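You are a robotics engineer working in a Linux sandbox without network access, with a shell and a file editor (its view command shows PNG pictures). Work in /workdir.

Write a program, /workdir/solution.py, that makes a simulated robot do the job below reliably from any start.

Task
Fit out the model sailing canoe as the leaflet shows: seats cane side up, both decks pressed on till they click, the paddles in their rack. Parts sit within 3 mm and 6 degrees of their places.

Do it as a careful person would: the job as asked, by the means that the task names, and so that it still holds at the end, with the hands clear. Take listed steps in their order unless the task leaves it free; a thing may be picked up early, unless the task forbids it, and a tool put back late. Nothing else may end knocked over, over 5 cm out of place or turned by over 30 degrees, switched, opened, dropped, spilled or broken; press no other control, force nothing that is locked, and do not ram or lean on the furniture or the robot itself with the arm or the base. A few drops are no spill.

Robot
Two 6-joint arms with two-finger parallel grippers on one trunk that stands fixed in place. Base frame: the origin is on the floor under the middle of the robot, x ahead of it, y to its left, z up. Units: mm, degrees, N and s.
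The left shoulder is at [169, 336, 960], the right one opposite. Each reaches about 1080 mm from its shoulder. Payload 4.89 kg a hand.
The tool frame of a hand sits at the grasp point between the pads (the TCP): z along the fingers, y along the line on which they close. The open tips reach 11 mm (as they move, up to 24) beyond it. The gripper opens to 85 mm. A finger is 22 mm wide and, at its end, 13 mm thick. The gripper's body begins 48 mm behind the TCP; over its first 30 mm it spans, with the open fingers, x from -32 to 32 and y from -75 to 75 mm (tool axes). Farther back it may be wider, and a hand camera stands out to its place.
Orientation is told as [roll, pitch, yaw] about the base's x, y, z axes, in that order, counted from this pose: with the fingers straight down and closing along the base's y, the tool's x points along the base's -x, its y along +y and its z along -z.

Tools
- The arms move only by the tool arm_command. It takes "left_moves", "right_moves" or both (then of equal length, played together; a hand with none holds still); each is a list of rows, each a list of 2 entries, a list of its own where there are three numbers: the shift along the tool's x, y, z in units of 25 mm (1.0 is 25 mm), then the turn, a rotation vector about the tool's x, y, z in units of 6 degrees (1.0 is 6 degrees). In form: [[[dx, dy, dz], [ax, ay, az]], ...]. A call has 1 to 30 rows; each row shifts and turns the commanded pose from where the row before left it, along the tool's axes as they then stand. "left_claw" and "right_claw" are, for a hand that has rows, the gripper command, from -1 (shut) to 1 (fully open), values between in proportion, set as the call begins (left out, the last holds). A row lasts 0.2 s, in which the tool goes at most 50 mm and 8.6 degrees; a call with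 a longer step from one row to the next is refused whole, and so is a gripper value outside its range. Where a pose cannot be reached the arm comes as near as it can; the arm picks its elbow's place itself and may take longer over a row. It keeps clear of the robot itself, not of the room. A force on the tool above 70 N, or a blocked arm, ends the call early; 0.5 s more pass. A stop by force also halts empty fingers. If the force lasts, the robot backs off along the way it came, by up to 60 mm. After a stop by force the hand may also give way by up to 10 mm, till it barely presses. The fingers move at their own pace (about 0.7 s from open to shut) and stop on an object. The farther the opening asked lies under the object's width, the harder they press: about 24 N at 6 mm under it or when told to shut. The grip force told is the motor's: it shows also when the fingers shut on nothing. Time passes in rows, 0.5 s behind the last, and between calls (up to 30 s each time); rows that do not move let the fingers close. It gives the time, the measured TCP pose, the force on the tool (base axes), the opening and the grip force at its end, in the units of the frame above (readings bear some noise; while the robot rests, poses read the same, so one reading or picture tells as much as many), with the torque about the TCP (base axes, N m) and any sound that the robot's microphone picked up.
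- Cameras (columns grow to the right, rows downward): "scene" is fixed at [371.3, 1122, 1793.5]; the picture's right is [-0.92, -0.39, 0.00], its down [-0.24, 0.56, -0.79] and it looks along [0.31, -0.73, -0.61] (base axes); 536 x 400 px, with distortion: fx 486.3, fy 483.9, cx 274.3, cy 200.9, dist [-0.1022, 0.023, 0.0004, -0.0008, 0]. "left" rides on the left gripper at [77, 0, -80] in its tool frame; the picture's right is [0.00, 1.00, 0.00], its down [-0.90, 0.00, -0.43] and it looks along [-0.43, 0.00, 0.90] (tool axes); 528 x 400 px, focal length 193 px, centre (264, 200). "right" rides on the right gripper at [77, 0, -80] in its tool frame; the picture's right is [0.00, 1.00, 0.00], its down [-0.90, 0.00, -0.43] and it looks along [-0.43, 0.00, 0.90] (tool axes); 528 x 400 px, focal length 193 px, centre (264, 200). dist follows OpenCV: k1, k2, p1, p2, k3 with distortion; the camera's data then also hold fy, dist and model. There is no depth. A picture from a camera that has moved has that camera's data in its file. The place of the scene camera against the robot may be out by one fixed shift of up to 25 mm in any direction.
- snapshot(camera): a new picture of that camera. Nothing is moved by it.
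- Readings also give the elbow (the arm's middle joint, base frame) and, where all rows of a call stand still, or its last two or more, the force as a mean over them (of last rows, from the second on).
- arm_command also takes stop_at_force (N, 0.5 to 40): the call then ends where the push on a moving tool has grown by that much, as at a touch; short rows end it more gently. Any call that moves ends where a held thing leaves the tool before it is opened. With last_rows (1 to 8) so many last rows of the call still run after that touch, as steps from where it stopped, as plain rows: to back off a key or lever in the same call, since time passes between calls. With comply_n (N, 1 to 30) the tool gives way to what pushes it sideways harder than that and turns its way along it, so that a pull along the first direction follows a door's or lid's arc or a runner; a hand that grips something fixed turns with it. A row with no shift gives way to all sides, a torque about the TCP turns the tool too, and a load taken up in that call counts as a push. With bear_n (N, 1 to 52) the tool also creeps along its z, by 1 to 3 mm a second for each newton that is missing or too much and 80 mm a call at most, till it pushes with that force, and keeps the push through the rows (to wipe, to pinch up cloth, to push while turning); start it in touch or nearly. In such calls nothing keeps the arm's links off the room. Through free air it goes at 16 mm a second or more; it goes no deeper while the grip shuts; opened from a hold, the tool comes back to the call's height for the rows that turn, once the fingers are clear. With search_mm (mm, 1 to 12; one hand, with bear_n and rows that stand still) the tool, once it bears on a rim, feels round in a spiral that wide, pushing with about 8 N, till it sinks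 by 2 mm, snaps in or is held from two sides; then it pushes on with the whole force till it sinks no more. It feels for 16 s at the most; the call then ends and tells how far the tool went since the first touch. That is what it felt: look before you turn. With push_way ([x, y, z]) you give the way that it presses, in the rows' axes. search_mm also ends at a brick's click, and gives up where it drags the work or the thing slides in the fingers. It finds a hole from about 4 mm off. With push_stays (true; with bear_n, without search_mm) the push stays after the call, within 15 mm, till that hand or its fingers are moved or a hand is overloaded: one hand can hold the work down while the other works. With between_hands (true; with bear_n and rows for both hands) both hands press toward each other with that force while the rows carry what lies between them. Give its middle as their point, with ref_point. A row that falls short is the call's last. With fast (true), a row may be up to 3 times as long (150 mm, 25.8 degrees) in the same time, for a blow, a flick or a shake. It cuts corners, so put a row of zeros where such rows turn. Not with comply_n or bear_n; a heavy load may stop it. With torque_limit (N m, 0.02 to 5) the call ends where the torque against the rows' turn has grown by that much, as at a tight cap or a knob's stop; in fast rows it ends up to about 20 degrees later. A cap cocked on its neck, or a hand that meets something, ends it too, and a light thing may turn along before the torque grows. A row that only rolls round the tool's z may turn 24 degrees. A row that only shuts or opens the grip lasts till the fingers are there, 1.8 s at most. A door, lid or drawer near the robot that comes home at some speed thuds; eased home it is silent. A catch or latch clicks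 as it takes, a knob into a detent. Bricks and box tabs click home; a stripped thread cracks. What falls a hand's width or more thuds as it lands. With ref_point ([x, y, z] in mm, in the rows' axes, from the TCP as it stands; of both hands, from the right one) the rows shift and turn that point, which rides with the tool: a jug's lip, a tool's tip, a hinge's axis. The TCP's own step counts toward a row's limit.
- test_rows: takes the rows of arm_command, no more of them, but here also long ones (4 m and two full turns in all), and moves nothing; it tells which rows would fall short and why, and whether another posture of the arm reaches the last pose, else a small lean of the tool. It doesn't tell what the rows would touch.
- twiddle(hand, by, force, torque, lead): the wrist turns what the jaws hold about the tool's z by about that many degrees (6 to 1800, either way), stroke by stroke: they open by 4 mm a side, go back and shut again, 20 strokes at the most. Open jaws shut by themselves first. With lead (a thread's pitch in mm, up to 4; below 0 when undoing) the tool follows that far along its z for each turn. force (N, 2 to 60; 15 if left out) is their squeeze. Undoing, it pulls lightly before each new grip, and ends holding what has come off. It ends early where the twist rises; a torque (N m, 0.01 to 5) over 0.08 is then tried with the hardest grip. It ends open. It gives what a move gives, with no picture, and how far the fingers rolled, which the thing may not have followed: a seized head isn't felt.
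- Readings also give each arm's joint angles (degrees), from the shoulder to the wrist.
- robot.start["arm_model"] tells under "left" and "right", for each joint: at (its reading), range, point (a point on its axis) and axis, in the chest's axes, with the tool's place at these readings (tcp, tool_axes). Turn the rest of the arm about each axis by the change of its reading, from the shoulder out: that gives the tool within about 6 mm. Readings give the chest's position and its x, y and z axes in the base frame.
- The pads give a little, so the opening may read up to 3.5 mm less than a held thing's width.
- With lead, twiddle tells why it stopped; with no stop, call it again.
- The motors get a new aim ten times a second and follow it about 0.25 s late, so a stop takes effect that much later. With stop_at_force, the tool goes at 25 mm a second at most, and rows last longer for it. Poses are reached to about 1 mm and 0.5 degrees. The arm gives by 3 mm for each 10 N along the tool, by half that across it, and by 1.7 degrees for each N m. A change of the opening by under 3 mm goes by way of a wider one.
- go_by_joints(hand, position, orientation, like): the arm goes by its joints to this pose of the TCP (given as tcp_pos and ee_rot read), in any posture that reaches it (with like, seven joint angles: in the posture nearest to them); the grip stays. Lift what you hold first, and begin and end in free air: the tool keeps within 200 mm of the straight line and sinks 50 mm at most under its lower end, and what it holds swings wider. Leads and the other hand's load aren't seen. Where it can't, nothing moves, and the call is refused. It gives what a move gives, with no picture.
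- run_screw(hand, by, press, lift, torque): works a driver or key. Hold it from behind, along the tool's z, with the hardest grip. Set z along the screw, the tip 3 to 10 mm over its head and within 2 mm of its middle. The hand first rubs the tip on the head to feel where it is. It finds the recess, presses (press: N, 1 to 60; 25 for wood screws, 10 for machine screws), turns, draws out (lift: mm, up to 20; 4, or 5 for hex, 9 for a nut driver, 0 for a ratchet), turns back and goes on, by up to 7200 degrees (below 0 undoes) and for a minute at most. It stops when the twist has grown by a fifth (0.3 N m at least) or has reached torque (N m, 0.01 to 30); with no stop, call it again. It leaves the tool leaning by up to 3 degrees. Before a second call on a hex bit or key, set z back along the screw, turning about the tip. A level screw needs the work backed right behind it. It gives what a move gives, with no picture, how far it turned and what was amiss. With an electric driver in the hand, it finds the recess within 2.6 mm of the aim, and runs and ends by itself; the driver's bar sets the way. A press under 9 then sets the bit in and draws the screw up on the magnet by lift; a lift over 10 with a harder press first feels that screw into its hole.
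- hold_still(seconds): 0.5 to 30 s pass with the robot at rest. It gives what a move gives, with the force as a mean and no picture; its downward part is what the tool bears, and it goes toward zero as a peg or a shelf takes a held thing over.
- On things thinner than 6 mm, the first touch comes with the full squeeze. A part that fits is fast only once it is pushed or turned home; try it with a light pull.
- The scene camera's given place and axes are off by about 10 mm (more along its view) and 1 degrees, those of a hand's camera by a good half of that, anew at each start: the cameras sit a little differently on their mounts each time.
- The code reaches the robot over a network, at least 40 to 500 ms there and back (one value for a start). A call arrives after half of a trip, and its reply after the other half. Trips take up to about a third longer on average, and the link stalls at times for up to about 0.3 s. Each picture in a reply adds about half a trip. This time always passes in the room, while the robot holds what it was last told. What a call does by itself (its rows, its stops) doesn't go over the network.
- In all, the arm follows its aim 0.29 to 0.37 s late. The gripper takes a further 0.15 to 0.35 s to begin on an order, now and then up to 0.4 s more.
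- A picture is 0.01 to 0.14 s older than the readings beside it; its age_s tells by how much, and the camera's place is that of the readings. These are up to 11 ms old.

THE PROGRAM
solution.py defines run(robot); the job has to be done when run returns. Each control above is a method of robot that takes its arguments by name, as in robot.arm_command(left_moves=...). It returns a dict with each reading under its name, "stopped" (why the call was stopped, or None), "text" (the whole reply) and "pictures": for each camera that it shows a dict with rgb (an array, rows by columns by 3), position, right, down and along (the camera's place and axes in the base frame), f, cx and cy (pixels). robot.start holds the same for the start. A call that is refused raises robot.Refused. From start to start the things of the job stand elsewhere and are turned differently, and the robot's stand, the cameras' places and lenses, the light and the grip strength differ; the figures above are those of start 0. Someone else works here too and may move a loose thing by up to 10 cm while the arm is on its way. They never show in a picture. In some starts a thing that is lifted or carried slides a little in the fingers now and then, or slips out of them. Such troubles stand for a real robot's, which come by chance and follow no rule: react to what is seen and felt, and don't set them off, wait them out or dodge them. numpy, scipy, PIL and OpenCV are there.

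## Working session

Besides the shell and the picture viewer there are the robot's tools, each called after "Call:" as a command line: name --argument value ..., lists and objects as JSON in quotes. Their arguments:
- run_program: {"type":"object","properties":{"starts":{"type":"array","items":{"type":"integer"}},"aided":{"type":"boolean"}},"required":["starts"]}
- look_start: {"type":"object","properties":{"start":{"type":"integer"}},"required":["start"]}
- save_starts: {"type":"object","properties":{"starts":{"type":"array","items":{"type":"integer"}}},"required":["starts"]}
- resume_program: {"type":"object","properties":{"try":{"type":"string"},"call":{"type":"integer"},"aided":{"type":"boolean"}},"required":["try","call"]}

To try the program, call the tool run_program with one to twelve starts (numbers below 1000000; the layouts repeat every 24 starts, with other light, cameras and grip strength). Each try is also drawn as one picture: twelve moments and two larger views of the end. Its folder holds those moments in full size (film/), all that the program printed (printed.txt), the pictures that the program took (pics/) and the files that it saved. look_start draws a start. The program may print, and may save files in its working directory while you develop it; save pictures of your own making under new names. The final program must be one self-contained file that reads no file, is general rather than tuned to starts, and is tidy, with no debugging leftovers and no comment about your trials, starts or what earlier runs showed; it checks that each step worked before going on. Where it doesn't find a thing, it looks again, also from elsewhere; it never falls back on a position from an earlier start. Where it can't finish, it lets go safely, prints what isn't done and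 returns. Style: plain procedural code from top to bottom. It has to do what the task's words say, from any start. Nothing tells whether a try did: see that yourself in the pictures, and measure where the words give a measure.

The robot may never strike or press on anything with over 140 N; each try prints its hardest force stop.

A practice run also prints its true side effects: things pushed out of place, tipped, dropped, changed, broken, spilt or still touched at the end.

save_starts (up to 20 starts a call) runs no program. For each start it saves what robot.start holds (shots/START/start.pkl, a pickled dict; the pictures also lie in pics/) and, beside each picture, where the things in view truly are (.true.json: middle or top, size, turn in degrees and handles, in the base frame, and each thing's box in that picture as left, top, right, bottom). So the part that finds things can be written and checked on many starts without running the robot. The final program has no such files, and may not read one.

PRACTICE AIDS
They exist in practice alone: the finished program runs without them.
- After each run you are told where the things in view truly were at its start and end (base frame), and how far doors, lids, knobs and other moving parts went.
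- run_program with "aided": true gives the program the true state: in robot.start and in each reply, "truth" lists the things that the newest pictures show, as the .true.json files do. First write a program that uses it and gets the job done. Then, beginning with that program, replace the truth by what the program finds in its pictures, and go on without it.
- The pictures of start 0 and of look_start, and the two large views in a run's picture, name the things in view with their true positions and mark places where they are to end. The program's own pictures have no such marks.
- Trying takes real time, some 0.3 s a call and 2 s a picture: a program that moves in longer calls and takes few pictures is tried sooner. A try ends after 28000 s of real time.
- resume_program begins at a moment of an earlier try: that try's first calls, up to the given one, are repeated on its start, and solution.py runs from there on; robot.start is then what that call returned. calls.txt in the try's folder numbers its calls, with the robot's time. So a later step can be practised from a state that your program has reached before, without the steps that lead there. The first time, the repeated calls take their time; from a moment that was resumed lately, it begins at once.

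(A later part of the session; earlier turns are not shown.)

```bash
cd /workdir && cat src/a_geometry.py src/b_models.py
```

```text
"""Fits out the model sailing canoe, in the order of its leaflet.

Every thing on the table has a small model made of convex solids. The hand cameras find each
model by its colours and then fit its edges; a planner picks grips and paths that the arms can
reach and that touch nothing. Lengths are in mm, angles in degrees, poses are 4 x 4 matrices.
"""
import functools
import itertools
import re

import cv2
import numpy as np
from scipy.spatial import ConvexHull, cKDTree
from scipy.spatial.transform import Rotation


# ---------------------------------------------------------------- poses

def shift(x=0.0, y=0.0, z=0.0):
    pose = np.eye(4)
    pose[:3, 3] = x, y, z
    return pose


def spin(vector):
    pose = np.eye(4)
    pose[:3, :3] = Rotation.from_rotvec(np.radians(vector)).as_matrix()
    return pose


def turn(axis, degrees):
    return spin(np.eye(3)["xyz".index(axis)] * degrees)


def inverse(pose):
    return np.linalg.inv(pose)


def moved(pose, points):
    return np.asarray(points, float) @ pose[:3, :3].T + pose[:3, 3]


def rotation_vector(matrix):
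    return Rotation.from_matrix(matrix[:3, :3]).as_rotvec(degrees=True)


def nudged(pose, step):
    """The pose shifted by step[:3] and turned about its own origin by step[3:], in base axes."""
    result = spin(step[3:]) @ pose
    result[:3, 3] = pose[:3, 3] + step[:3]
    return result


def difference(pose, other):
    """The step that takes other to pose."""
    return np.r_[pose[:3, 3] - other[:3, 3], rotation_vector(pose[:3, :3] @ other[:3, :3].T)]


def apart(pose, other):
    """Distance and angle between two poses."""
    step = difference(pose, other)
    return np.linalg.norm(step[:3]), np.linalg.norm(step[3:])


def heading(pose):
    return np.degrees(np.arctan2(pose[1, 0], pose[0, 0]))


def unit(vectors):
    return vectors / np.maximum(np.linalg.norm(vectors, axis=-1, keepdims=True), 1e-9)


def frame_of(origin, y, z):
    pose = shift(*origin)
    pose[:3, :3] = np.c_[np.cross(y, z), y, z]
    return pose


def levelled(pose, point):
    """The pose tipped about one of its points till that axis of it which is most nearly upright is quite so."""
    axis = pose[:3, np.abs(pose[2, :3]).argmax()]
    way = np.cross(axis, (0, 0, np.sign(axis[2])))
    tip = unit(way) * np.degrees(np.arcsin(np.linalg.norm(way)))
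    return nudged(pose @ shift(*point), np.r_[0, 0, 0, tip]) @ inverse(shift(*point))


# ---------------------------------------------------------------- models

def box(xs, ys, zs):
    return np.array(list(itertools.product(xs, ys, zs)), float)


def prism(outline, zs):
    return np.array([(x, y, z) for x, y in outline for z in zs], float)


def circle(x, y, radius, sides=16):
    angles = (np.arange(sides) + 0.5) * 2 * np.pi / sides
    return np.c_[x + radius * np.cos(angles), y + radius * np.sin(angles)]


def rectangle(x0, x1, y0, y1):
    return np.array([(x0, y0), (x1, y0), (x1, y1), (x0, y1)], float)


def spaced(start, end, step):
    count = max(1, int(round(np.linalg.norm(end - start) / step)))
    return start + (np.arange(count)[:, None] + 0.5) / count * (end - start)


def thinned(points, cell):
    return points[np.unique((points / cell).round(), axis=0, return_index=True)[1]]


def line(points, z, paint, closed=True, rim=False):
    """Edges of a level patch whose paint lies left of the points; a rim counts only as an outline."""
    points = np.c_[points, np.full(len(points), z)]
    ends = np.roll(points, -1, 0) if closed else points[1:]
    up = np.array([0.0, 0.0, 1.0])
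    return [(a, b, up, unit(np.cross(b - a, up)) if rim else up, paint, "round" if rim else "patch")
            for a, b in zip(points, ends)]


def model(solids, lines=(), rough=(), step=3.0, bevel=0.0, sunk=-np.inf):
    """Samples faces and edges of convex solids, given as (corners, paint).

    Rough solids give no edges; faces below the height sunk mostly stand in a hole and give no colour.
    """
    planes, faces, edges, frame = [], [], list(lines), []
    for number, (corners, paint) in enumerate([*solids, *rough]):
        hull = ConvexHull(corners)
        planes.append(np.unique(hull.equations.round(6), axis=0))
        for index, triangle in enumerate(hull.simplices):
            a, b, c = corners[triangle]
            normal = hull.equations[index, :3]
            area = np.linalg.norm(np.cross(b - a, c - a)) / 2
            count = int(np.ceil(area / step ** 2))
            mix = (0.3 + np.outer(np.arange(count), [0.754878, 0.569840])) % 1
            mix = np.where(mix.sum(1, keepdims=True) > 1, 1 - mix, mix)
            faces += [(*point, *normal, area / count, PAINTS.index(paint)) for point in a + mix @ [b - a, c - a]]
            for side, neighbour in enumerate(hull.neighbors[index]):
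                other = hull.equations[neighbour, :3]
                if neighbour > index and normal @ other < 0.9999:
                    start, end = corners[np.delete(triangle, side)]
                    if np.cross(end - start, normal) @ other < 0:
                        start, end = end, start
                    frame += [start, end, *spaced(start, end, step)]
                    if number < len(solids):
                        edges.append((start, end, normal, other, paint, "sharp" if normal @ other < 0.7 else "round"))
    samples = np.array([(*point, *unit(end - start), *left, *right, PAINTS.index(paint), EDGE_KINDS.index(kind), number)
                        for number, (start, end, left, right, paint, kind) in enumerate(edges)
                        for point in spaced(start, end, 0.7 * step)]).reshape(-1, 15)
    faces, frame, pieces = np.array(faces), np.array(frame), [corners for corners, _ in [*solids, *rough]]
    shape = {"planes": np.vstack(planes), "firsts": np.cumsum([0] + [len(p) for p in planes[:-1]]),
             "corners": np.vstack(pieces), "bevel": bevel, "paints": [PAINTS.index(paint) for _, paint in [*solids, *rough]],
             "solids": np.split(np.arange(sum(map(len, pieces))), np.cumsum([len(p) for p in pieces[:-1]]))}
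    faces = faces[depth_in(shape, faces[:, :3] + 0.2 * faces[:, 3:6]) < 0]
    over, left, right = (depth_in(shape, samples[:, :3] + 0.3 * (a * samples[:, 6:9] + b * samples[:, 9:12])) > 0.1
                         for a, b in ((1, 1), (1, -1), (-1, 1)))
    drawn = samples[:, 14] < len(lines)
    shape["edges"] = samples[drawn | ~(over | left | right) | over & (left != right)]
    shape["faces"] = faces[(faces[:, 7] > 0) & (faces[:, 2] > sunk)]
    cloud = np.vstack([frame, faces[:, :3]])
    shape["cloud"], shape["coarse cloud"] = thinned(cloud, 0.6 * step), thinned(cloud, 5.0)
    shape["middle"] = (cloud.min(0) + cloud.max(0)) / 2
    shape["radius"] = np.linalg.norm(cloud - shape["middle"], axis=1).max()
    pick_samples(shape)
    return shape


def pick_samples(shape, count=110):
    """A few faces, evenly by area, and a few edges: enough to score a pose by colour."""
    area = np.cumsum(shape["faces"][:, 6])
    shape["few faces"] = shape["faces"][np.searchsorted(area, (np.arange(count) + 0.5) / count * area[-1])]
    edges = shape["edges"][shape["edges"][:, 13] < 2]
    edges = edges[~hidden_by(shape, np.eye(4), np.array([0, 0, -9000.0]), halo_of(edges))]
    shape["few edges"] = edges[np.linspace(0, len(edges) - 1, count).astype(int)]


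def halo_of(edges):
    """Points a little outside the edges."""
    return edges[:, :3] + 3.5 * unit(edges[:, 6:9] + edges[:, 9:12])


def depth_in(shape, points):
    """How deep each point lies in the shape; negative outside it."""
    heights = points @ shape["planes"][:, :3].T + shape["planes"][:, 3]
    return -np.maximum.reduceat(heights, shape["firsts"], axis=1).min(1)


def hidden_by(shape, pose, eye, points):
    """Which points the shape hides from the eye."""
    back = inverse(pose)
    points, eye = moved(back, points), moved(back, eye)
    near = np.linalg.norm(np.cross(unit(points - eye), shape["middle"] - eye), axis=1) < shape["radius"]
    normals, offsets = shape["planes"][:, :3], shape["planes"][:, 3] + 0.25
    at_point, at_eye = points[near] @ normals.T + offsets, normals @ eye + offsets
    crossing = at_point / np.where(np.abs(at_point - at_eye) < 1e-9, 1e-9, at_point - at_eye)
    enter = np.where(at_point > 0, np.where(at_eye > 0, 2.0, crossing), 0.0)
    leave = np.where((at_eye > 0) & (at_point <= 0), crossing, 1.0)
    hidden = np.zeros(len(points), bool)
    hidden[near] = (np.maximum.reduceat(enter, shape["firsts"], axis=1)
                    < np.minimum.reduceat(leave, shape["firsts"], axis=1)).any(1)
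    return hidden


# ---------------------------------------------------------------- the kit

PAINTS = [None, "table", "tan", "brown", "brass", "blue", "ash", "cedar", "white", "red", "dark"]
EDGE_KINDS = ["sharp", "round", "patch"]
TABLE_HEIGHT = 740.0
WORK_AREA = np.array([(560, -800), (1250, 700)])
GUNWALE = 74.0


def beam(y):
    """Half the hull's width at the gunwale, y from its middle."""
    return 46.0 * (1 - (np.abs(y) / 228.2) ** 2.4)


def hull_model():
    """Origin on the table under the hull's middle; x points to the rack, y to the stern."""
    rough, lines = [], []
    section = [(0.0, 39.5), (0.5, 39.5), (0.78, 43.0), (0.94, 54.0), (1.0, 70.0)]
    for side, y0 in itertools.product((-1, 1), range(-150, 150, 50)):
        for (f0, z0), (f1, z1) in zip(section, section[1:]):
            rough.append((np.array([(side * (f * (beam(y) - 2.3) + out * f), y, z - out * (1.01 - f))
                                    for y in (y0, y0 + 50) for f, z in ((f0, z0), (f1, z1)) for out in (0, 3.5)]), "cedar"))
        rough.append((prism([(side * (beam(y) + out), y) for y in (y0, y0 + 50) for out in (-2.2, 2)], (70, GUNWALE)), "brown"))
    for end in (-1, 1):
        ys = end * np.linspace(150, 209, 6)
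        rough.append((prism([(side * (beam(y) - 2.4), y) for y in ys for side in (-1, 1)], (72, GUNWALE)), "tan"))
        rough.append((prism([(side * (beam(y) + 2), y) for y in ys for side in (-1, 1)], (48, GUNWALE - 0.1)), "brown"))
        rough.append((box((-4.5, 4.5), (end * 167, end * 187), (GUNWALE, 78.5)), "tan"))
        rough.append((np.array([(x, end * y, z) for x in (-4, 4) for y, z in ((210, 50), (210, 76), (228, 98), (237, 95), (228, 60))]), "brown"))
        rough.append((prism(circle(0, end * 55, 2.2, 6), (39.5, 50)), "brass"))
        plate = [(-end * (beam(y) - 2.4), y) for y in ys[::-1]] + [(end * (beam(y) - 2.4), y) for y in ys]
        lines += line(np.array(plate), GUNWALE, "tan", closed=False)
        ys = end * np.linspace(-210, 210, 29)
        lines += line(np.c_[end * (beam(ys) + 2), ys], GUNWALE, "brown", closed=False, rim=True)
    for y in (48, 112):
        lines += line(rectangle(79.5, 84.5, y - 12.5, y + 12.5), 35.5, "dark")
    lines += line(circle(0, -118, 5.0, 8)[::-1], 49.2, "tan")
    for xs, ys, zs, paint in (((-9.8, 9.8), (-127.8, -108.2), (39.5, 49.2), "tan"),
                              ((-47.7, 96.7), (-149.6, 149.6), (0, 17.0), "white")):
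        rough.append((box(xs, ys, zs), paint))
        lines += line(rectangle(*xs, *ys), zs[1], paint, rim=True)
    shape = model([(box((73.3, 90.7), (20.4, 139.6), (17.0, 35.5)), "brown")], lines, rough, step=4.0)
    faces = shape["faces"][shape["faces"][:, 5] > 0.5]
    shape["faces"] = faces[~hidden_by(shape, np.eye(4), np.array([0, 0, 900.0]), faces[:, :3])]
    pick_samples(shape, 250)
    pockets = [(box((side * x, side * beam(y)), (y - half, y + half), (60, GUNWALE)), "cedar") for side in (-1, 1)
               for x, y, half in ((26, 112, 16.5), (38, 0, 10.5), (34.5, -58, 16.5), (24.5, -118, 13.5))]
    shape["cloud"] = np.vstack([shape["cloud"], model(pockets, step=4.0)["cloud"]])
    return shape


def plank_model(length, width, thickness, paint, bevel, holes=(), radius=0.0):
    """Origin in the middle; x runs along it."""
    solid = box((-length / 2, length / 2), (-width / 2, width / 2), (-thickness / 2, thickness / 2))
    lines = [edge for x in holes for edge in line(circle(x, 0, radius, 8)[::-1], thickness / 2, paint)]
    return model([(solid, paint)], lines, step=2.5, bevel=bevel)


def deck_model(knob):
    """Origin under the knob; x points to the narrow end."""
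    outline = [(y - 177, side * (beam(y) + 2)) for y in (151, 179, 207) for side in (-1, 1)]
    return model([(prism(outline, (0.2, 7.9)), "brown"), (prism(circle(0, 0, knob), (7.9, 24)), "brass")],
                 step=2.5, bevel=1.3)


def paddle_model():
    """Origin at the blade's end; the blade is wide along x."""
    blade = np.vstack([box((-12, 12), (-2, 2), (0, 42)), box((-3, 3), (-2, 2), (64, 64))])
    handle = np.vstack([box((-x, x), (-y, y), (125.5 - z, 125.5 + z)) for x, y, z in ((9, 2.5, 4), (7.5, 4, 4), (7.5, 2.5, 5.5))])
    return model([(blade, "ash"), (prism(circle(0, 0, 3, 12), (64, 120)), "ash"), (handle, "ash")], step=2.5, bevel=0.5, sunk=30)


def mast_model():
    """Origin at the foot; the sail points along x."""
    boom = prism(circle(-69, 0, 2.5, 8), (4, 104)) @ turn("y", 90)[:3, :3].T
    sail = np.array([(x, y, z) for x, z in ((4, 72), (102, 72), (4, 167)) for y in (-0.4, 0.4)])
    return model([(prism(circle(0, 0, 4, 12), (0, 190)), "tan"), (boom, "tan")], rough=[(sail, None)], step=3.0, sunk=40)


def pennant_model():
    """Origin at the foot; the flag points along x."""
    flag = np.array([(x, y, z) for x, z in ((3, 41), (34, 51), (3, 61)) for y in (-0.4, 0.4)])
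    return model([(prism(circle(0, 0, 3, 12), (0, 75)), "tan"), (flag, "red")], step=2.0, sunk=16)


def rest_model():
    rails = [(box((-140, 140), (y - 3, y + 3), (6, 16)), "blue") for y in (-24, 24)]
    return model([(box((-140, 140), (-40, 40), (1, 6)), "blue"), *rails], step=4.0)


def block_model():
    return model([(box((-110, 110), (-30, 30), (0, 22)), "blue")], step=4.0)


def leaflet_model():
    """A tent card; its printed side faces -x."""
    front, whole = (np.array([(x, y, z) for x, z in section for y in (-210, 210)]) for section in
                    (((-96, 0), (57, 265), (58, 263), (-94, 0)), ((-93, 0), (58, 262), (96, 0))))
    shape = model([(front, "white")], rough=[(whole, None)], step=10.0)
    shape["faces"] = shape["faces"][shape["faces"][:, 3] < 0]
    pick_samples(shape)
    return shape


def gripper_boxes(gap):
    """Middles and half sizes of the boxes that make up a hand, in its tool frame."""
    tip, inner = finger_tip(gap), gap / 2
    outer = min(inner + 44, 76)
    sided = [(11, inner, inner + 7, tip - 37.5, tip), (11, inner, inner + 13.5, tip - 37.5, tip - 6),
             (19.5, inner, inner + 14, tip - 60, tip - 38), (13.5, inner, inner + 22, tip - 60, tip - 37),
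             (13.5, inner, inner + 32, tip - 60, tip - 44), (15, inner, outer, tip - 80, tip - 54),
             (19.5, 20, max(outer, 68), -95, tip - 72)]
    spans = [(-x, x, *sorted((side * y0, side * y1)), z0, z1) for x, y0, y1, z0, z1 in sided for side in (-1, 1)]
    spans += [(-32, 32, -40, 40, -103, -48), (-56, -32, -19, 19, -120, -83), (38, 99, -15, 15, -120, -83),
              (-40, 40, -40, 40, -200, -103)]
    spans = np.array(spans, float).reshape(-1, 3, 2)
    return spans.mean(2), (spans[..., 1] - spans[..., 0]) / 2


def finger_tip(gap):
    """How far the finger tips reach beyond the TCP."""
    return float(np.interp(gap, [0, 14, 25, 34, 42, 64, 85], [24.2, 24.2, 23.8, 23.1, 22.1, 17.8, 10.6]))


def build_shapes():
    paddle = paddle_model()
    return {"hull": hull_model(), "rest": rest_model(), "block": block_model(), "leaflet": leaflet_model(),
            "floor board": plank_model(149.6, 25.7, 9, "tan", 0.6, (-55, 55), 3.15),
            "short seat": plank_model(62.7, 25.9, 8, "tan", 1.3), "long seat": plank_model(79, 25.9, 8, "tan", 1.3),
            "yoke": plank_model(85.7, 14, 8, "brown", 1.5), "mast thwart": plank_model(61, 20, 8, "brown", 1.2, (0,), 5.2),
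            "bow deck": deck_model(7.5), "stern deck": deck_model(8.0),
            "fore paddle": paddle, "aft paddle": paddle, "mast": mast_model(), "pennant": pennant_model()}


# How the tall parts stand in their block.
IN_BLOCK = {"mast": shift(-45, 0, 6) @ turn("z", 180) @ turn("y", 3.6),
            "fore paddle": shift(0, 0, 6) @ turn("z", 90) @ turn("x", -2),
            "aft paddle": shift(41, 0, 6) @ turn("z", 90) @ turn("x", -2),
            "pennant": shift(85.5, 0, 6) @ turn("y", 2.3)}


# Each part in the leaflet's order: its pose in the hull, and how far it sinks in.
PLACES = {"floor board": (shift(0, 0, 44) @ turn("z", 90), 10.5),
          "short seat": (shift(0, 112, 73), 5.0),
          "yoke": (shift(0, 0, 73), 5.0),
          "long seat": (shift(0, -58, 73), 5.0),
          "mast thwart": (shift(0, -118, 73), 5.0),
          "bow deck": (shift(0, -177, GUNWALE) @ turn("z", -90), 4.5),
          "stern deck": (shift(0, 177, GUNWALE) @ turn("z", 90), 4.5),
          "aft paddle": (shift(82, 112, 20.5) @ turn("z", 90), 15.0),
          "fore paddle": (shift(82, 48, 20.5) @ turn("z", 90), 15.0),
          "mast": (shift(0, -118, 40) @ turn("z", 90), 37.0),
          "pennant": (shift(0, 177, 83) @ turn("z", 90), 15.0)}
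# How far a pole leans toward its cloth when it stands in its place, and which later part holds an earlier one in.
LEANS = {"mast": 2.4, "pennant": 1.5}
HELD_IN_BY = {"floor board": "yoke", "mast thwart": "mast", "stern deck": "pennant"}
SEATS = ["long seat", "short seat"]
PLANKS = ["floor board", *SEATS, "yoke", "mast thwart"]
DECKS = ["bow deck", "stern deck"]
PADDLES = ["fore paddle", "aft paddle"]
```

```bash
cd /workdir && cat src/d_arms.py; cat dev/wrap.py; cat dev/lg.sh
```

```text
# ---------------------------------------------------------------- arms

SIDES = {"left": 1, "right": -1}
FINGERS_DOWN = np.diag([-1.0, 1.0, -1.0, 1.0])
STILL = [[0, 0, 0], [0, 0, 0]]
LONGEST_STRETCH = 811.0
LINK_RADIUS = 62.0
SAFE_ROOM = 20.0


def tool_of(world, hand):
    pose = shift(*world["reading"][hand + "_tcp_pos"])
    pose[:3, :3] = Rotation.from_euler("xyz", world["reading"][hand + "_ee_rot"], degrees=True).as_matrix()
    return pose @ FINGERS_DOWN


def gap_of(world, hand):
    return world["reading"][hand + "_finger_gap"]


def command(world, hand, rows, gap=None, **options):
    """One call of the arm. Returns why it was stopped, or None.

    Rows count from the pose that the arm was last told, which it meets only to a millimetre or so;
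    that pose is kept, and drawn toward the readings a little with each call.
    """
    if gap is not None:
        options[hand + "_claw"] = float(np.clip(gap / 42.5 - 1, -1, 1))
    world["reading"] = world["robot"].arm_command(**{hand + "_moves": rows}, **options)
    pose, tool = world["commanded"][hand], tool_of(world, hand)
    for way, angle in rows:
        pose = pose @ shift(*np.multiply(way, 25)) @ spin(np.multiply(angle, 6))
    lost = world["reading"]["stopped"] or "bear_n" in options or apart(tool, pose)[0] > 2.5
    world["commanded"][hand] = nudged(pose, difference(tool, pose) * (1 if lost else 0.25))
    if world["held"]:
        for sound in re.findall("snap|click|pop", "".join(re.findall("heard.*", world["reading"]["text"]))):
            world["held"]["clicked"] = sound != "pop"
    return world["reading"]["stopped"]


def follow(world, hand, poses, gap=None, **options):
    """Takes the tool through the poses, a row for each. Returns whether it got to the last."""
    for first in range(0, len(poses), 29):
        chain = [world["commanded"][hand], *poses[first:first + 29]]
        steps = [inverse(before) @ after for before, after in zip(chain, chain[1:])]
        rows = [[(step[:3, 3] / 25).tolist(), (rotation_vector(step) / 6).tolist()] for step in steps]
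        stopped = command(world, hand, rows + [STILL], gap, **options)
        distance, angle = apart(tool_of(world, hand), chain[-1])
        if stopped or distance > 12 or angle > 2:
            return False
    return True


def glide(world, hand, pose, pace=5.0, gap=None, **options):
    """Moves the tool straight to a pose nearby, by pace mm a row."""
    start = world["commanded"][hand]
    step = difference(pose, start)
    count = int(max(np.linalg.norm(step[:3]), 2 * np.linalg.norm(step[3:])) / pace) + 1
    return follow(world, hand, [nudged(start, step * (row + 1) / count) for row in range(count)], gap, **options)


def settle(world, hand, pose, point):
    """Approaches the pose anew till a point that rides with the tool is right over its place."""
    for attempt in range(10):
        miss = (moved(tool_of(world, hand), point) - moved(pose, point))[:2]
        off = np.abs(miss) > 0.25 + 0.02 * attempt
        if not off.any() or not follow(world, hand, [shift(*-1.5 * np.sign(miss) * off) @ pose, pose]):
            break


def bear_down(world, hand, force, floor):
    """Lets the tool sink till it bears with that force or has come down to the height floor."""
    for _ in range(8):
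        before = tool_of(world, hand)
        stopped = command(world, hand, [STILL] * 10, bear_n=force, push_way=(-before[2, :3]).tolist())
        if stopped or not floor < tool_of(world, hand)[2, 3] < before[2, 3] - 0.5:
            break


def weight_on(world, hand):
    command(world, hand, [STILL] * 10)
    return -world["reading"][hand + "_mean force"][2]


def posture(world, hand, poses):
    """For tool poses: the arm's stretch, its swivel at the shoulder, the wrist's roll, and points along its links."""
    base = world["chest"] + (60, 420 * SIDES[hand], 0)
    along = poses[:, :3, 2]
    wrist = poses[:, :3, 3] - 242 * along - base
    swivel = np.arctan2(wrist[:, 1], wrist[:, 0]) + SIDES[hand] * np.arcsin(134 / np.maximum(np.hypot(wrist[:, 0], wrist[:, 1]), 140))
    across = np.c_[-np.sin(swivel), np.cos(swivel), 0 * swivel]
    ahead = unit(np.cross(along, across))
    knuckle = wrist - 100 * ahead
    forearm = knuckle + 134 * SIDES[hand] * across
    stretch = np.linalg.norm(forearm, axis=1, keepdims=True)
    elbow = 0.52 * forearm + np.cross(unit(forearm), across) * np.sqrt(np.maximum(425 ** 2 - (0.52 * stretch) ** 2, 0))
    roll = np.arctan2(-(poses[:, :3, 1] * ahead).sum(1), (poses[:, :3, 1] * np.cross(ahead, along)).sum(1))
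    links = [a + (b - a) * share for a, b, count in ((wrist + 45 * along, knuckle, 1), (wrist, knuckle, 2), (knuckle, forearm, 3), (forearm, elbow, 8))
             for share in np.arange(count) / count]
    return stretch[:, 0], np.degrees(swivel), np.degrees(roll), base + np.stack(links, 1)


def strain(world, hand, poses):
    """How near the poses are to the limits of the arm: 0 where they are easy, infinite out of reach."""
    stretch, _, roll, _ = posture(world, hand, poses)
    lean = np.degrees(np.arccos(np.clip(-poses[:, 2, 2], -1, 1)))
    cost = (np.maximum(stretch - 760, 0) / 40) ** 2 + (np.maximum(np.abs(roll) - 110, 0) / 60) ** 2 + (lean / 60) ** 2
    return np.where((stretch < LONGEST_STRETCH) & (stretch > 230) & (np.abs(roll) < 170) & (lean < 68), cost, np.inf)


def obstacles_of(points):
    """The points, highest first, and a tree to search those that stand tall."""
    points = np.float32(points[np.argsort(-points[:, 2])])
    return np.ascontiguousarray(points.T), cKDTree(points[points[:, 2] > TABLE_HEIGHT + 30])


def obstacles(world, ignore=(), cloud="coarse cloud"):
    clouds = [moved(pose, world["shapes"][name][cloud]) for name, pose in world["poses"].items() if name not in ignore]
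    return obstacles_of(np.vstack([np.zeros((0, 3)), *clouds]))


@functools.lru_cache(maxsize=None)
def hand_boxes(gap):
    """The boxes of a hand, with a margin round all but the fingers."""
    middles, halves = gripper_boxes(gap)
    return np.float32(middles), np.float32(halves + 2.0 * (middles[:, 2:] < -20) + 3.0 * (middles[:, 2:] < -70))


def lowest(poses, gap, load=None):
    """The height of the lowest corner of the hand or its load, at each tool pose."""
    middles, halves = hand_boxes(gap)
    heights = (poses[:, 2, :3] @ middles.T - np.abs(poses[:, 2, :3]) @ halves.T).min(1)
    if load:
        heights = np.minimum(heights, (poses[:, 2, :3] @ moved(load[1], load[0]["corners"]).T).min(1))
    return poses[:, 2, 3] + heights


def arm_room(world, hand, poses, scene):
    """How far the links of the arm keep from the obstacles and the table, at each tool pose."""
    links = posture(world, hand, poses)[3]
    return np.minimum(scene[1].query(links, distance_upper_bound=LINK_RADIUS + 50)[0], links[..., 2] - world["table"]).min(1) - LINK_RADIUS


def within(points, low, high):
    """Which of the points, given as rows of x, y and z, lie in a box."""
    return ((points > np.float32(low)[:, None]) & (points < np.float32(high)[:, None])).all(0)


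def hand_room(pose, gap, scene, load=None, room=35.0):
    """How far a hand and its load, a shape and its pose in the tool, keep from the obstacles; no more than room."""
    points = scene[0][:, scene[0][2] > lowest(pose[None], gap, load)[0] - room]
    points = np.float32(pose[:3, :3].T) @ (points - np.float32(pose[:3, 3:]))
    if load:
        corners = moved(load[1], load[0]["corners"])
        near = points[:, within(points, corners.min(0) - room, corners.max(0) + room)].T
        room = min(room, -depth_in(load[0], moved(inverse(load[1]), near)).max(initial=-room))
    middles, halves = hand_boxes(gap)
    for group in (middles[:, 2] > -20, (middles[:, 2] <= -20) & (middles[:, 2] > -70), middles[:, 2] <= -70):
        near = points[:, within(points, (middles - halves)[group].min(0) - room, (middles + halves)[group].max(0) + room)]
        beyond = np.maximum(np.abs(near - middles[group, :, None]) - halves[group, :, None], 0)
        room = min(room, np.sqrt((beyond ** 2).sum(1).min(initial=room ** 2)))
    return room


def open_room(world, hand, poses, gap, scene, load=None):
    """The room that the arm's links have, and that the hand has above whatever may lie about on the table."""
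    return np.minimum(arm_room(world, hand, poses, scene), np.maximum(lowest(poses, gap, load) - world["table"] - 25, 2))


def poses_of(states):
    """Tool poses for rows of x, y, z, lean about x and y, and yaw."""
    states = np.array(states, float).reshape(-1, 6)
    poses = np.tile(np.eye(4), (len(states), 1, 1))
    poses[:, :3, 3] = states[:, :3]
    poses[:, :3, :3] = (Rotation.from_rotvec(states[:, 3:] * (1, 1, 0), degrees=True)
                        * Rotation.from_rotvec(states[:, 3:] * (0, 0, 1), degrees=True)).as_matrix()
    return poses @ FINGERS_DOWN


def state_of(world, hand, pose):
    """The row for a tool pose; its yaw counts as the wrist turns, so that paths between rows pass no stop."""
    lean = unit(np.array([pose[1, 2], -pose[0, 2], 0])) * np.degrees(np.arccos(np.clip(-pose[2, 2], -1, 1)))
    yaw = heading(spin(-lean) @ pose @ FINGERS_DOWN)
    _, swivel, roll, _ = posture(world, hand, pose[None])
    return np.r_[pose[:3, 3], lean[:2], yaw + 360 * np.round((swivel[0] + roll[0] - yaw) / 360)]


def detours(world, start, end):
    """Corner points of paths from start to end, the plain and low ones first."""
    yield [start, end]
    random = world["random"]
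    for attempt in range(1000):
        wildness = min(attempt / 100, random.uniform(0.3, 2))
        top = max(start[2], end[2]) + random.uniform(-10, min(10 + (4 if world["held"] else 12) * attempt, 250))
        halves = []
        for one, other in ((start, end), (end, start)):
            corner = one + (other - one) * random.uniform(0, min(0.2 + wildness, 0.6)) * (attempt > 8)
            corner[:2] += wildness * np.array([-abs(random.normal(0, 120)), random.normal(0, 60)])
            corner[2] = one[2] + (top - one[2]) * (1 if attempt % 3 == 0 else random.uniform(0.4, 1))
            corner[4] -= min(wildness, 1) * random.uniform(0, 25)
            upward = [one + np.eye(6)[2] * (corner[2] - one[2]) * random.uniform(0.2, 1)] if attempt > 30 and random.random() < 0.6 else []
            halves.append([one, *upward, corner])
        yield halves[0] + halves[1][::-1]


def route(world, hand, target, gap):
    """Poses, a row apart, that lead to the target within reach and clear of everything; None if none is found."""
    ends = np.array([tool_of(world, hand), target])
    load = load_of(world, hand)
    scene = obstacles(world, [world["held"]["name"]] if load else [])
    at_start, at_end = np.minimum(open_room(world, hand, ends, gap, scene, load), [hand_room(pose, gap, scene, load) for pose in ends])
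    for attempt, corners in enumerate(detours(world, *(state_of(world, hand, pose) for pose in ends))):
        counts = [int(max(np.linalg.norm((b - a)[:3]) / 5, np.linalg.norm((b - a)[3:]) / 1.3)) + 1 for a, b in zip(corners, corners[1:])]
        poses = poses_of(np.vstack([np.linspace(a, b, count + 1)[1:] for a, b, count in zip(corners, corners[1:], counts)]))
        steps = np.arange(len(poses))
        needed = np.clip(np.minimum(at_start + 0.6 * steps, at_end + 0.6 * steps[::-1]) - 2.5, 0.5, max(SAFE_ROOM - attempt / 15, 6))
        rooms = open_room(world, hand, poses, gap, scene, load)
        if (rooms < needed).any() or not np.isfinite(strain(world, hand, poses[2:])).all():
            continue
        for index in world["random"].permutation(steps[::2]):
            rooms[index] = hand_room(poses[index], gap, scene, load, min(rooms[index], 35))
            if rooms[index] < needed[index]:
                break
        else:
            return paced(poses, rooms, np.cumsum(counts) - 1)
    return None


def paced(poses, rooms, corners):
    """Thins out a path so that the arm goes the faster the more room it has, and slows down for the corners."""
    rows, index = [], -1
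    for corner in corners:
        while index < corner:
            stride = int(np.clip(rooms[max(index, 0):index + 8].min() / 4, 1, 7))
            while apart(poses[min(index + stride, corner)], poses[max(index, 0)])[1] > (6.6 if index >= 0 else 4):
                stride -= 1
            index = min(index + min(stride, max(3, (corner - index + 1) // 2)), corner)
            rows.append(poses[index])
    return rows


def load_of(world, hand):
    held = world["held"]
    return (world["shapes"][held["name"]], held["pose"]) if held and held["hand"] == hand else None


def parking(hand):
    return shift(400, 600 * SIDES[hand], 1080) @ FINGERS_DOWN


def go(world, hand, target, gap=None):
    """Takes a hand to the target through free air; where no path leads there, it first rises a little."""
    path = route(world, hand, target, gap or gap_of(world, hand))
    if path is None and tool_of(world, hand)[2, 3] < world["table"] + 260:
        glide(world, hand, shift(z=25) @ world["commanded"][hand], 3, stop_at_force=5)
        path = route(world, hand, target, gap or gap_of(world, hand))
    return path is not None and follow(world, hand, path, gap)


def travel(world, hand, target, gap=None):
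    """Takes a hand to the target, with the other one out of the way. Returns whether it arrived."""
    other = "right" if hand == "left" else "left"
    parked = apart(tool_of(world, other), parking(other))[0] < 60 or go(world, other, parking(other))
    return parked and go(world, hand, target, gap)


# ================= development only
import pickle as _pk, time as _time
np.set_printoptions(precision=1, suppress=True, linewidth=200)
_D = {"n": 0, "t0": _time.time(), "w": None, "truth": None, "seat": np.eye(4)}
_F = open("log.txt", "w")
def _log(*a):
    w = _D["w"]
    print("[%4.0f %4.0f p%d]" % (w["reading"]["time"] if w else 0, _time.time() - _D["t0"], _D["n"]), *a, file=_F, flush=True)
def _wrap(name, after):
    f = globals()[name]
    def g(world, *a, **k):
        _D["w"] = world
        before = {"poses": dict(world["poses"]), "held": world["held"] and dict(world["held"])}
        r = f(world, *a, **k)
        after(world, r, before, *a, **k)
        return r
    globals()[name] = g
def _look(w, v, b, hand):
    v["id"] = _D["n"]
    _pk.dump({"view": {k: (np.uint8(x) if k == "rgb" else x) for k, x in v.items() if k not in ("paints", "free")},
              "world": {k: x for k, x in w.items() if k not in ("robot", "shapes", "reading", "random")}}, open("v%03d.pkl" % _D["n"], "wb"))
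    _D["n"] += 1
_wrap("look", _look)
def _cmd(w, r, b, hand, rows, gap=None, **k):
    R = w["reading"]
    extra = [l[:110] for l in R["text"].split("\n") if l and not l.startswith(("left_", "right_", "chest", "time", "left joints", "right joints"))]
    if extra: _log("   !", hand, [x for x in k if x != "push_way"], extra, "gap", R[hand + "_finger_gap"], R[hand + "_tcp_pos"])
_wrap("command", _cmd)
_wrap("find_near", lambda w, r, b, n, p, v: _log("near", n, r[0][:3, 3], "hd %.0f tilt %.0f" % (heading(r[0]), np.degrees(np.arccos(min(1, r[0][2, 2])))), "moved %.1f/%.1f" % apart(r[0], p), "met %.2f col %.2f" % r[1:], [x.get("id") for x in v][:4]))
_wrap("find_hull", lambda w, r, b, v: _log("hull", r, r and (w["poses"]["hull"][:3, 3], round(heading(w["poses"]["hull"]), 2)), [difference(m, np.eye(4)) for m in w["mount"].values()]))
_wrap("survey", lambda w, r, b: _log("survey: missing", [n for n in w["shapes"] if n not in w["poses"]]))
_wrap("route", lambda w, r, b, h, t, g: r is None and _log("** no route", h, t[:3, 3], tool_of(w, h)[:3, 3]))
_wrap("travel", lambda w, r, b, h, t, g=None: r or _log("** travel failed", h, t[:3, 3], tool_of(w, h)[:3, 3]))
_wrap("find_seated", lambda w, r, b, n, v: _log("seated", n, difference(r[0], nearest_goal(w, n)), "met %.2f col %.2f" % r[1:], [x.get("id") for x in v]))
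def _plan(w, r, b, n, *a):
    _log("plan", n, r and (r["hand"], "cost %.1f w %.0f open %.0f" % (r["cost"], r["width"], r["opening"]), state_of(w, r["hand"], w["poses"][n] @ r["grip"]), "to", state_of(w, r["hand"], r["goal"] @ r["grip"]), "tip %.0f" % np.degrees(np.arccos(min(1, r["goal"][2, 2])))))
_wrap("plan_fitting", _plan); _wrap("plan_shifting", _plan)
_wrap("seems_moved", lambda w, r, b, n, v: r and _log("** seems moved", n))
_wrap("take", lambda w, r, b, n, p, v: _log("take" if r else "** take failed", n, "gap", gap_of(w, p["hand"])))
def _marks(w, r, b, v):
    before, pads = camera_of(w, v) @ w["held"]["marks"][2], pads_of(v)
    d = difference(r[0] @ inverse(before) @ pads, pads)
    _D["mark"] = "share %.2f/%d" % (r[1], len(w["held"]["marks"][0])) + (" SLID %s" % d if np.abs(d).max() > 0.3 else "")
_wrap("follow_marks", _marks)
def _grip(w, v, b, spread):
    n = w["held"]["name"]; p = w["poses"][n]
    if v is None: return _log("** grip lost", n, _D["mark"])
    met = fit_edges(w, n, p, [v], CARRIED / 5, reaches=(2,))[1]
    _log("   grip", _D["mark"], "change", difference(w["held"]["pose"], b["held"]["pose"]), "met %.2f" % met)
_wrap("measure_grip", _grip)
def _aim(w, r, b, n):
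    if r is None: return _log("** aim None")
    _D["seat"] = r @ inverse(w["held"]["pose"]); _D["mark"] = ""
    _log("   aim", difference(r, w["poses"]["hull"] @ n))
_wrap("aim", _aim)
_wrap("bear_down", lambda w, r, b, h, f, n: _log("   bear", f, "off", difference(tool_of(w, h), _D["seat"]), "F", w["reading"].get(h + "_mean force") or w["reading"][h + "_ft_force"]))
_wrap("press_home", lambda w, r, b, g: _log("   home" if r else "** not home", _D["mark"]))
_wrap("insert", lambda w, r, b, g: _log("insert" if r else "** insert failed"))
_wrap("set_down", lambda w, r, b, g: r and _log("set down", g[:3, 3]))
_wrap("still_held", lambda w, r, b: b["held"] and not r and _log("** DROPPED", b["held"]["name"], tool_of(w, b["held"]["hand"])[:3, 3]))
def _inp(w, r, b, n, p):
    if n in w["put in"] and not r: _log("** not in place", n, difference(p, nearest_goal(w, n)))
_wrap("in_place", _inp)
_wrap("fit_part", lambda w, r, b, n: _log("=====" if r else "** FAILED", n))
_wrap("weight_on", lambda w, r, b, h: _log("   weight %.2f" % r))
_wrap("find_fallen", lambda w, r, b, n, v: _log("** fallen", n, "found" if n in w["poses"] else "NOT FOUND", n in w["poses"] and (moved(w["poses"][n], w["shapes"][n]["middle"]), w["poses"][n][2, :3].round(2).tolist()), "truth", _D["truth"] and _D["truth"](n)))
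_wrap("stand_upright", lambda w, r, b, n: r and _log("** stood upright", n))
_wrap("right_side_up", lambda w, r, b, n, p, v: r[2, 2] < 0.8 and _log("** side", n, r[2, :3].round(2).tolist(), [cane_shown(w, n, x, v) for x in (r, r @ turn("x", 180))]))
#!/bin/sh
# lg.sh run start from to : log lines between robot times, without survey detail
awk -v a=${3:-0} -v b=${4:-99999} '{t=$0; sub(/^\[ */,"",t); t=t+0; if (t>=a && t<=b) print}' /workdir/runs/$(printf %03d ${1#0})_start$2/log.txt | grep -v 'near.*\[[0-9]*, [0-9]*, [0-9]*, [0-9]*\]$' | sed -E 's/^\[ *([0-9]+) +[0-9]+ /\1 /; s/  +/ /g; s/array//g; s/np.float64//g' | cut -c1-${W:-230}
```

Call:
run_program --starts '[2,7,11,16,20,21]' --aided true

```text
start 2: the program ran to its end; ended at 2062 s after 728 calls; force stops 0; side effects: none; picture: runs/023_start2/film.png
truly, at the start (base frame, mm): short seat middle [919.0, 274.0, 744.0], turned 40.0 degrees; carrying yoke middle [873.0, 60.0, 760.0], turned -84.0 degrees; long seat middle [878.0, 2.0, 760.0], turned -84.0 degrees; mast thwart middle [882.0, -117.0, 753.0], turned -26.0 degrees; floor board middle [918.0, -148.0, 744.0], turned -56.0 degrees; mast middle [848.0, -311.0, 838.0], turned -88.0 degrees; pennant middle [857.0, -513.0, 783.0], turned 92.0 degrees; paddle middle [853.0, -409.0, 811.0], turned 2.0 degrees; paddle middle [854.0, -450.0, 811.0], turned 2.0 degrees; bow deck middle [1045.0, -546.0, 752.0], turned 37.0 degrees; stern deck middle [737.0, 183.0, 752.0], turned 43.0 degrees; canoe hull middle [722.0, -140.0, 789.0], turned -90.0 degrees; parts rest middle [868.0, 105.0, 748.0], turned -84.0 degrees
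truly, at the end (base frame, mm): short seat middle [698.0, -28.0, 813.0], turned -90.0 degrees; carrying yoke middle [698.0, -140.0, 813.0], turned -90.0 degrees; long seat middle [698.0, -198.0, 813.0], turned -90.0 degrees; mast thwart middle [698.0, -257.0, 813.0], turned -90.0 degrees; floor board middle [698.0, -140.0, 784.0], turned 90.0 degrees; mast middle [698.0, -204.0, 872.0], turned -90.0 degrees; pennant middle [698.0, 54.0, 860.0], turned -90.0 degrees; paddle middle [778.0, -92.0, 826.0], turned 90.0 degrees; paddle middle [780.0, -28.0, 826.0], turned 90.0 degrees; bow deck middle [698.0, -319.0, 826.0], turned -90.0 degrees; stern deck middle [698.0, 39.0, 826.0], turned -92.0 degrees
The canoe is fitted out.

start 7: the program ran to its end; ended at 1764 s after 445 calls; force stops 0; side effects: none; picture: runs/023_start7/film.png
truly, at the start (base frame, mm): short seat middle [844.0, 404.0, 744.0], turned 123.0 degrees; carrying yoke middle [885.0, 178.0, 760.0], turned -82.0 degrees; long seat middle [893.0, 120.0, 760.0], turned -82.0 degrees; mast thwart middle [818.0, 290.0, 753.0], turned -73.0 degrees; floor board middle [897.0, -60.0, 744.0], turned 59.0 degrees; mast middle [886.0, -225.0, 838.0], turned -89.0 degrees; pennant middle [891.0, -427.0, 783.0], turned 91.0 degrees; paddle middle [888.0, -323.0, 811.0], turned 1.0 degrees; paddle middle [889.0, -364.0, 811.0], turned 1.0 degrees; bow deck middle [1012.0, -441.0, 752.0], turned -120.0 degrees; stern deck middle [700.0, 294.0, 752.0], turned -109.0 degrees; parts rest middle [879.0, 222.0, 748.0], turned -82.0 degrees; canoe hull middle [722.0, -40.0, 789.0], turned -90.0 degrees; wooden circle middle [750.0, -690.0, 748.0], turned -90.0 degrees
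truly, at the end (base frame, mm): short seat middle [844.0, 404.0, 744.0], turned 123.0 degrees; carrying yoke middle [885.0, 178.0, 760.0], turned -82.0 degrees; long seat middle [893.0, 120.0, 760.0], turned -82.0 degrees; mast thwart middle [818.0, 290.0, 753.0], turned -73.0 degrees; floor board middle [814.0, -54.0, 744.0], turned 87.0 degrees; mast middle [886.0, -225.0, 838.0], turned -89.0 degrees; pennant middle [891.0, -427.0, 783.0], turned 91.0 degrees; paddle middle [888.0, -323.0, 811.0], turned 1.0 degrees; paddle middle [889.0, -364.0, 811.0], turned 1.0 degrees; bow deck middle [1012.0, -441.0, 752.0], turned -120.0 degrees; stern deck middle [700.0, 294.0, 752.0], turned -109.0 degrees
Not fitted: floor board, short seat, yoke, long seat, mast thwart, bow deck, stern deck, aft paddle, fore paddle, mast, pennant

start 11: the program ran to its end; ended at 1726 s after 421 calls; force stops 0; side effects: none; picture: runs/023_start11/film.png
truly, at the start (base frame, mm): short seat middle [824.0, 422.0, 755.0], turned 133.0 degrees; carrying yoke middle [882.0, 274.0, 760.0], turned -83.0 degrees; long seat middle [889.0, 217.0, 760.0], turned -83.0 degrees; mast thwart middle [980.0, 395.0, 744.0], turned 39.0 degrees; floor board middle [891.0, 32.0, 744.0], turned -91.0 degrees; mast middle [901.0, -193.0, 838.0], turned -93.0 degrees; pennant middle [891.0, -394.0, 783.0], turned 87.0 degrees; paddle middle [896.0, -290.0, 811.0], turned -3.0 degrees; paddle middle [894.0, -331.0, 811.0], turned -3.0 degrees; bow deck middle [850.0, -133.0, 752.0], turned 179.0 degrees; stern deck middle [712.0, 300.0, 752.0], turned 11.0 degrees; wooden circle middle [750.0, -640.0, 748.0], turned -90.0 degrees
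truly, at the end (base frame, mm): short seat middle [824.0, 422.0, 755.0], turned 133.0 degrees; carrying yoke middle [882.0, 274.0, 760.0], turned -83.0 degrees; long seat middle [889.0, 217.0, 760.0], turned -83.0 degrees; mast thwart middle [980.0, 395.0, 744.0], turned 39.0 degrees; floor board middle [707.0, 14.0, 791.0], turned -90.0 degrees; mast middle [901.0, -193.0, 838.0], turned -93.0 degrees; pennant middle [891.0, -394.0, 783.0], turned 87.0 degrees; paddle middle [896.0, -290.0, 811.0], turned -3.0 degrees; paddle middle [894.0, -331.0, 811.0], turned -3.0 degrees; bow deck middle [850.0, -133.0, 752.0], turned 179.0 degrees; stern deck middle [712.0, 300.0, 752.0], turned 11.0 degrees
Not fitted: floor board, short seat, yoke, long seat, mast thwart, bow deck, stern deck, aft paddle, fore paddle, mast, pennant

start 16: the program ran to its end; ended at 1182 s after 416 calls; force stops 0; side effects: none; picture: runs/023_start16/film.png
truly, at the start (base frame, mm): short seat middle [788.0, 385.0, 744.0], turned 93.0 degrees; carrying yoke middle [909.0, 173.0, 760.0], turned -89.0 degrees; long seat middle [909.0, 115.0, 760.0], turned -89.0 degrees; mast thwart middle [888.0, 15.0, 744.0], turned 23.0 degrees; floor board middle [932.0, -43.0, 744.0], turned 102.0 degrees; mast middle [944.0, -218.0, 838.0], turned -94.0 degrees; pennant middle [931.0, -420.0, 783.0], turned 86.0 degrees; paddle middle [938.0, -316.0, 811.0], turned -4.0 degrees; paddle middle [935.0, -357.0, 811.0], turned -4.0 degrees; bow deck middle [700.0, -379.0, 752.0], turned -22.0 degrees; stern deck middle [807.0, 295.0, 752.0], turned 75.0 degrees; canoe hull middle [722.0, -40.0, 789.0], turned -90.0 degrees; parts block middle [938.0, -318.0, 751.0],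 turned -94.0 degrees; wooden triangle middle [804.0, -575.0, 748.0], turned -42.0 degrees; parts rest middle [908.0, 218.0, 748.0], turned -89.0 degrees
truly, at the end (base frame, mm): short seat middle [698.0, 72.0, 813.0], turned 90.0 degrees; carrying yoke middle [698.0, -40.0, 813.0], turned -90.0 degrees; long seat middle [698.0, -98.0, 813.0], turned -90.0 degrees; mast thwart middle [711.0, -138.0, 805.0], turned -124.0 degrees; floor board middle [698.0, -40.0, 784.0], turned 90.0 degrees; mast middle [944.0, -218.0, 838.0], turned -94.0 degrees; pennant middle [931.0, -420.0, 783.0], turned 86.0 degrees; paddle middle [938.0, -316.0, 811.0], turned -4.0 degrees; paddle middle [935.0, -357.0, 811.0], turned -4.0 degrees; bow deck middle [700.0, -379.0, 752.0], turned -22.0 degrees; stern deck middle [807.0, 295.0, 752.0], turned 75.0 degrees
Not fitted: mast thwart, bow deck, stern deck, aft paddle, fore paddle, mast, pennant

start 20: the program ran to its end; ended at 3265 s after 1403 calls; force stops 0; side effects: canoe mast on the floor; picture: runs/023_start20/film.png
truly, at the start (base frame, mm): short seat middle [853.0, 92.0, 744.0], turned 143.0 degrees; carrying yoke middle [904.0, 218.0, 760.0], turned -88.0 degrees; long seat middle [906.0, 160.0, 760.0], turned -88.0 degrees; mast thwart middle [965.0, 54.0, 744.0], turned -10.0 degrees; floor board middle [895.0, -103.0, 744.0], turned 165.0 degrees; mast middle [882.0, -275.0, 838.0], turned -81.0 degrees; pennant middle [912.0, -475.0, 783.0], turned 99.0 degrees; paddle middle [897.0, -372.0, 811.0], turned 8.0 degrees; paddle middle [903.0, -412.0, 811.0], turned 8.0 degrees; bow deck middle [769.0, -342.0, 752.0], turned -128.0 degrees; stern deck middle [1031.0, 365.0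, 752.0], turned -84.0 degrees; canoe hull middle [722.0, -40.0, 789.0], turned -90.0 degrees; parts rest middle [903.0, 263.0, 748.0], turned -88.0 degrees
truly, at the end (base frame, mm): short seat middle [698.0, 72.0, 813.0], turned 90.0 degrees; carrying yoke middle [698.0, -41.0, 813.0], turned -90.0 degrees; long seat middle [698.0, -98.0, 813.0], turned -90.0 degrees; mast thwart middle [698.0, -158.0, 813.0], turned -90.0 degrees; floor board middle [698.0, -39.0, 784.0], turned -90.0 degrees; mast middle [480.0, -174.0, 3.0], turned 122.0 degrees; pennant middle [912.0, -475.0, 783.0], turned 98.0 degrees; paddle middle [778.0, 8.0, 826.0], turned 90.0 degrees; paddle middle [782.0, 72.0, 826.0], turned 90.0 degrees; bow deck middle [698.0, -219.0, 826.0], turned -89.0 degrees; stern deck middle [698.0, 139.0, 826.0], turned -89.0 degrees
Not fitted: mast, pennant

start 21: the program ran to its end; ended at 3417 s after 1161 calls; force stops 0; side effects: none; picture: runs/023_start21/film.png
truly, at the start (base frame, mm): short seat middle [679.0, 325.0, 744.0], turned -108.0 degrees; carrying yoke middle [899.0, 253.0, 760.0], turned -104.0 degrees; long seat middle [885.0, 197.0, 760.0], turned -104.0 degrees; mast thwart middle [906.0, -6.0, 744.0], turned -78.0 degrees; floor board middle [951.0, -189.0, 744.0], turned -68.0 degrees; mast middle [858.0, -213.0, 838.0], turned -95.0 degrees; pennant middle [842.0, -415.0, 783.0], turned 85.0 degrees; paddle middle [850.0, -311.0, 811.0], turned -5.0 degrees; paddle middle [847.0, -352.0, 811.0], turned -5.0 degrees; bow deck middle [701.0, -377.0, 752.0], turned -76.0 degrees; stern deck middle [932.0, 76.0, 752.0], turned -92.0 degrees; parts block middle [850.0, -313.0, 751.0], turned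 -95.0 degrees; wooden triangle middle [804.0, -525.0, 748.0], turned -42.0 degrees; canoe hull middle [722.0, 10.0, 789.0], turned -90.0 degrees; wooden circle middle [750.0, -640.0, 748.0], turned -90.0 degrees; wooden square middle [880.0, -630.0, 748.0], turned -66.0 degrees
truly, at the end (base frame, mm): short seat middle [698.0, 122.0, 813.0], turned -90.0 degrees; carrying yoke middle [698.0, 10.0, 813.0], turned 90.0 degrees; long seat middle [698.0, -48.0, 813.0], turned -90.0 degrees; mast thwart middle [698.0, -107.0, 813.0], turned -90.0 degrees; floor board middle [698.0, 10.0, 784.0], turned -90.0 degrees; mast middle [698.0, -54.0, 872.0], turned -90.0 degrees; pennant middle [698.0, 203.0, 860.0], turned -91.0 degrees; paddle middle [778.0, 58.0, 826.0], turned -90.0 degrees; paddle middle [780.0, 122.0, 826.0], turned 90.0 degrees; bow deck middle [698.0, -169.0, 826.0], turned -87.0 degrees; stern deck middle [698.0, 189.0, 826.0], turned -90.0 degrees
The canoe is fitted out.
```

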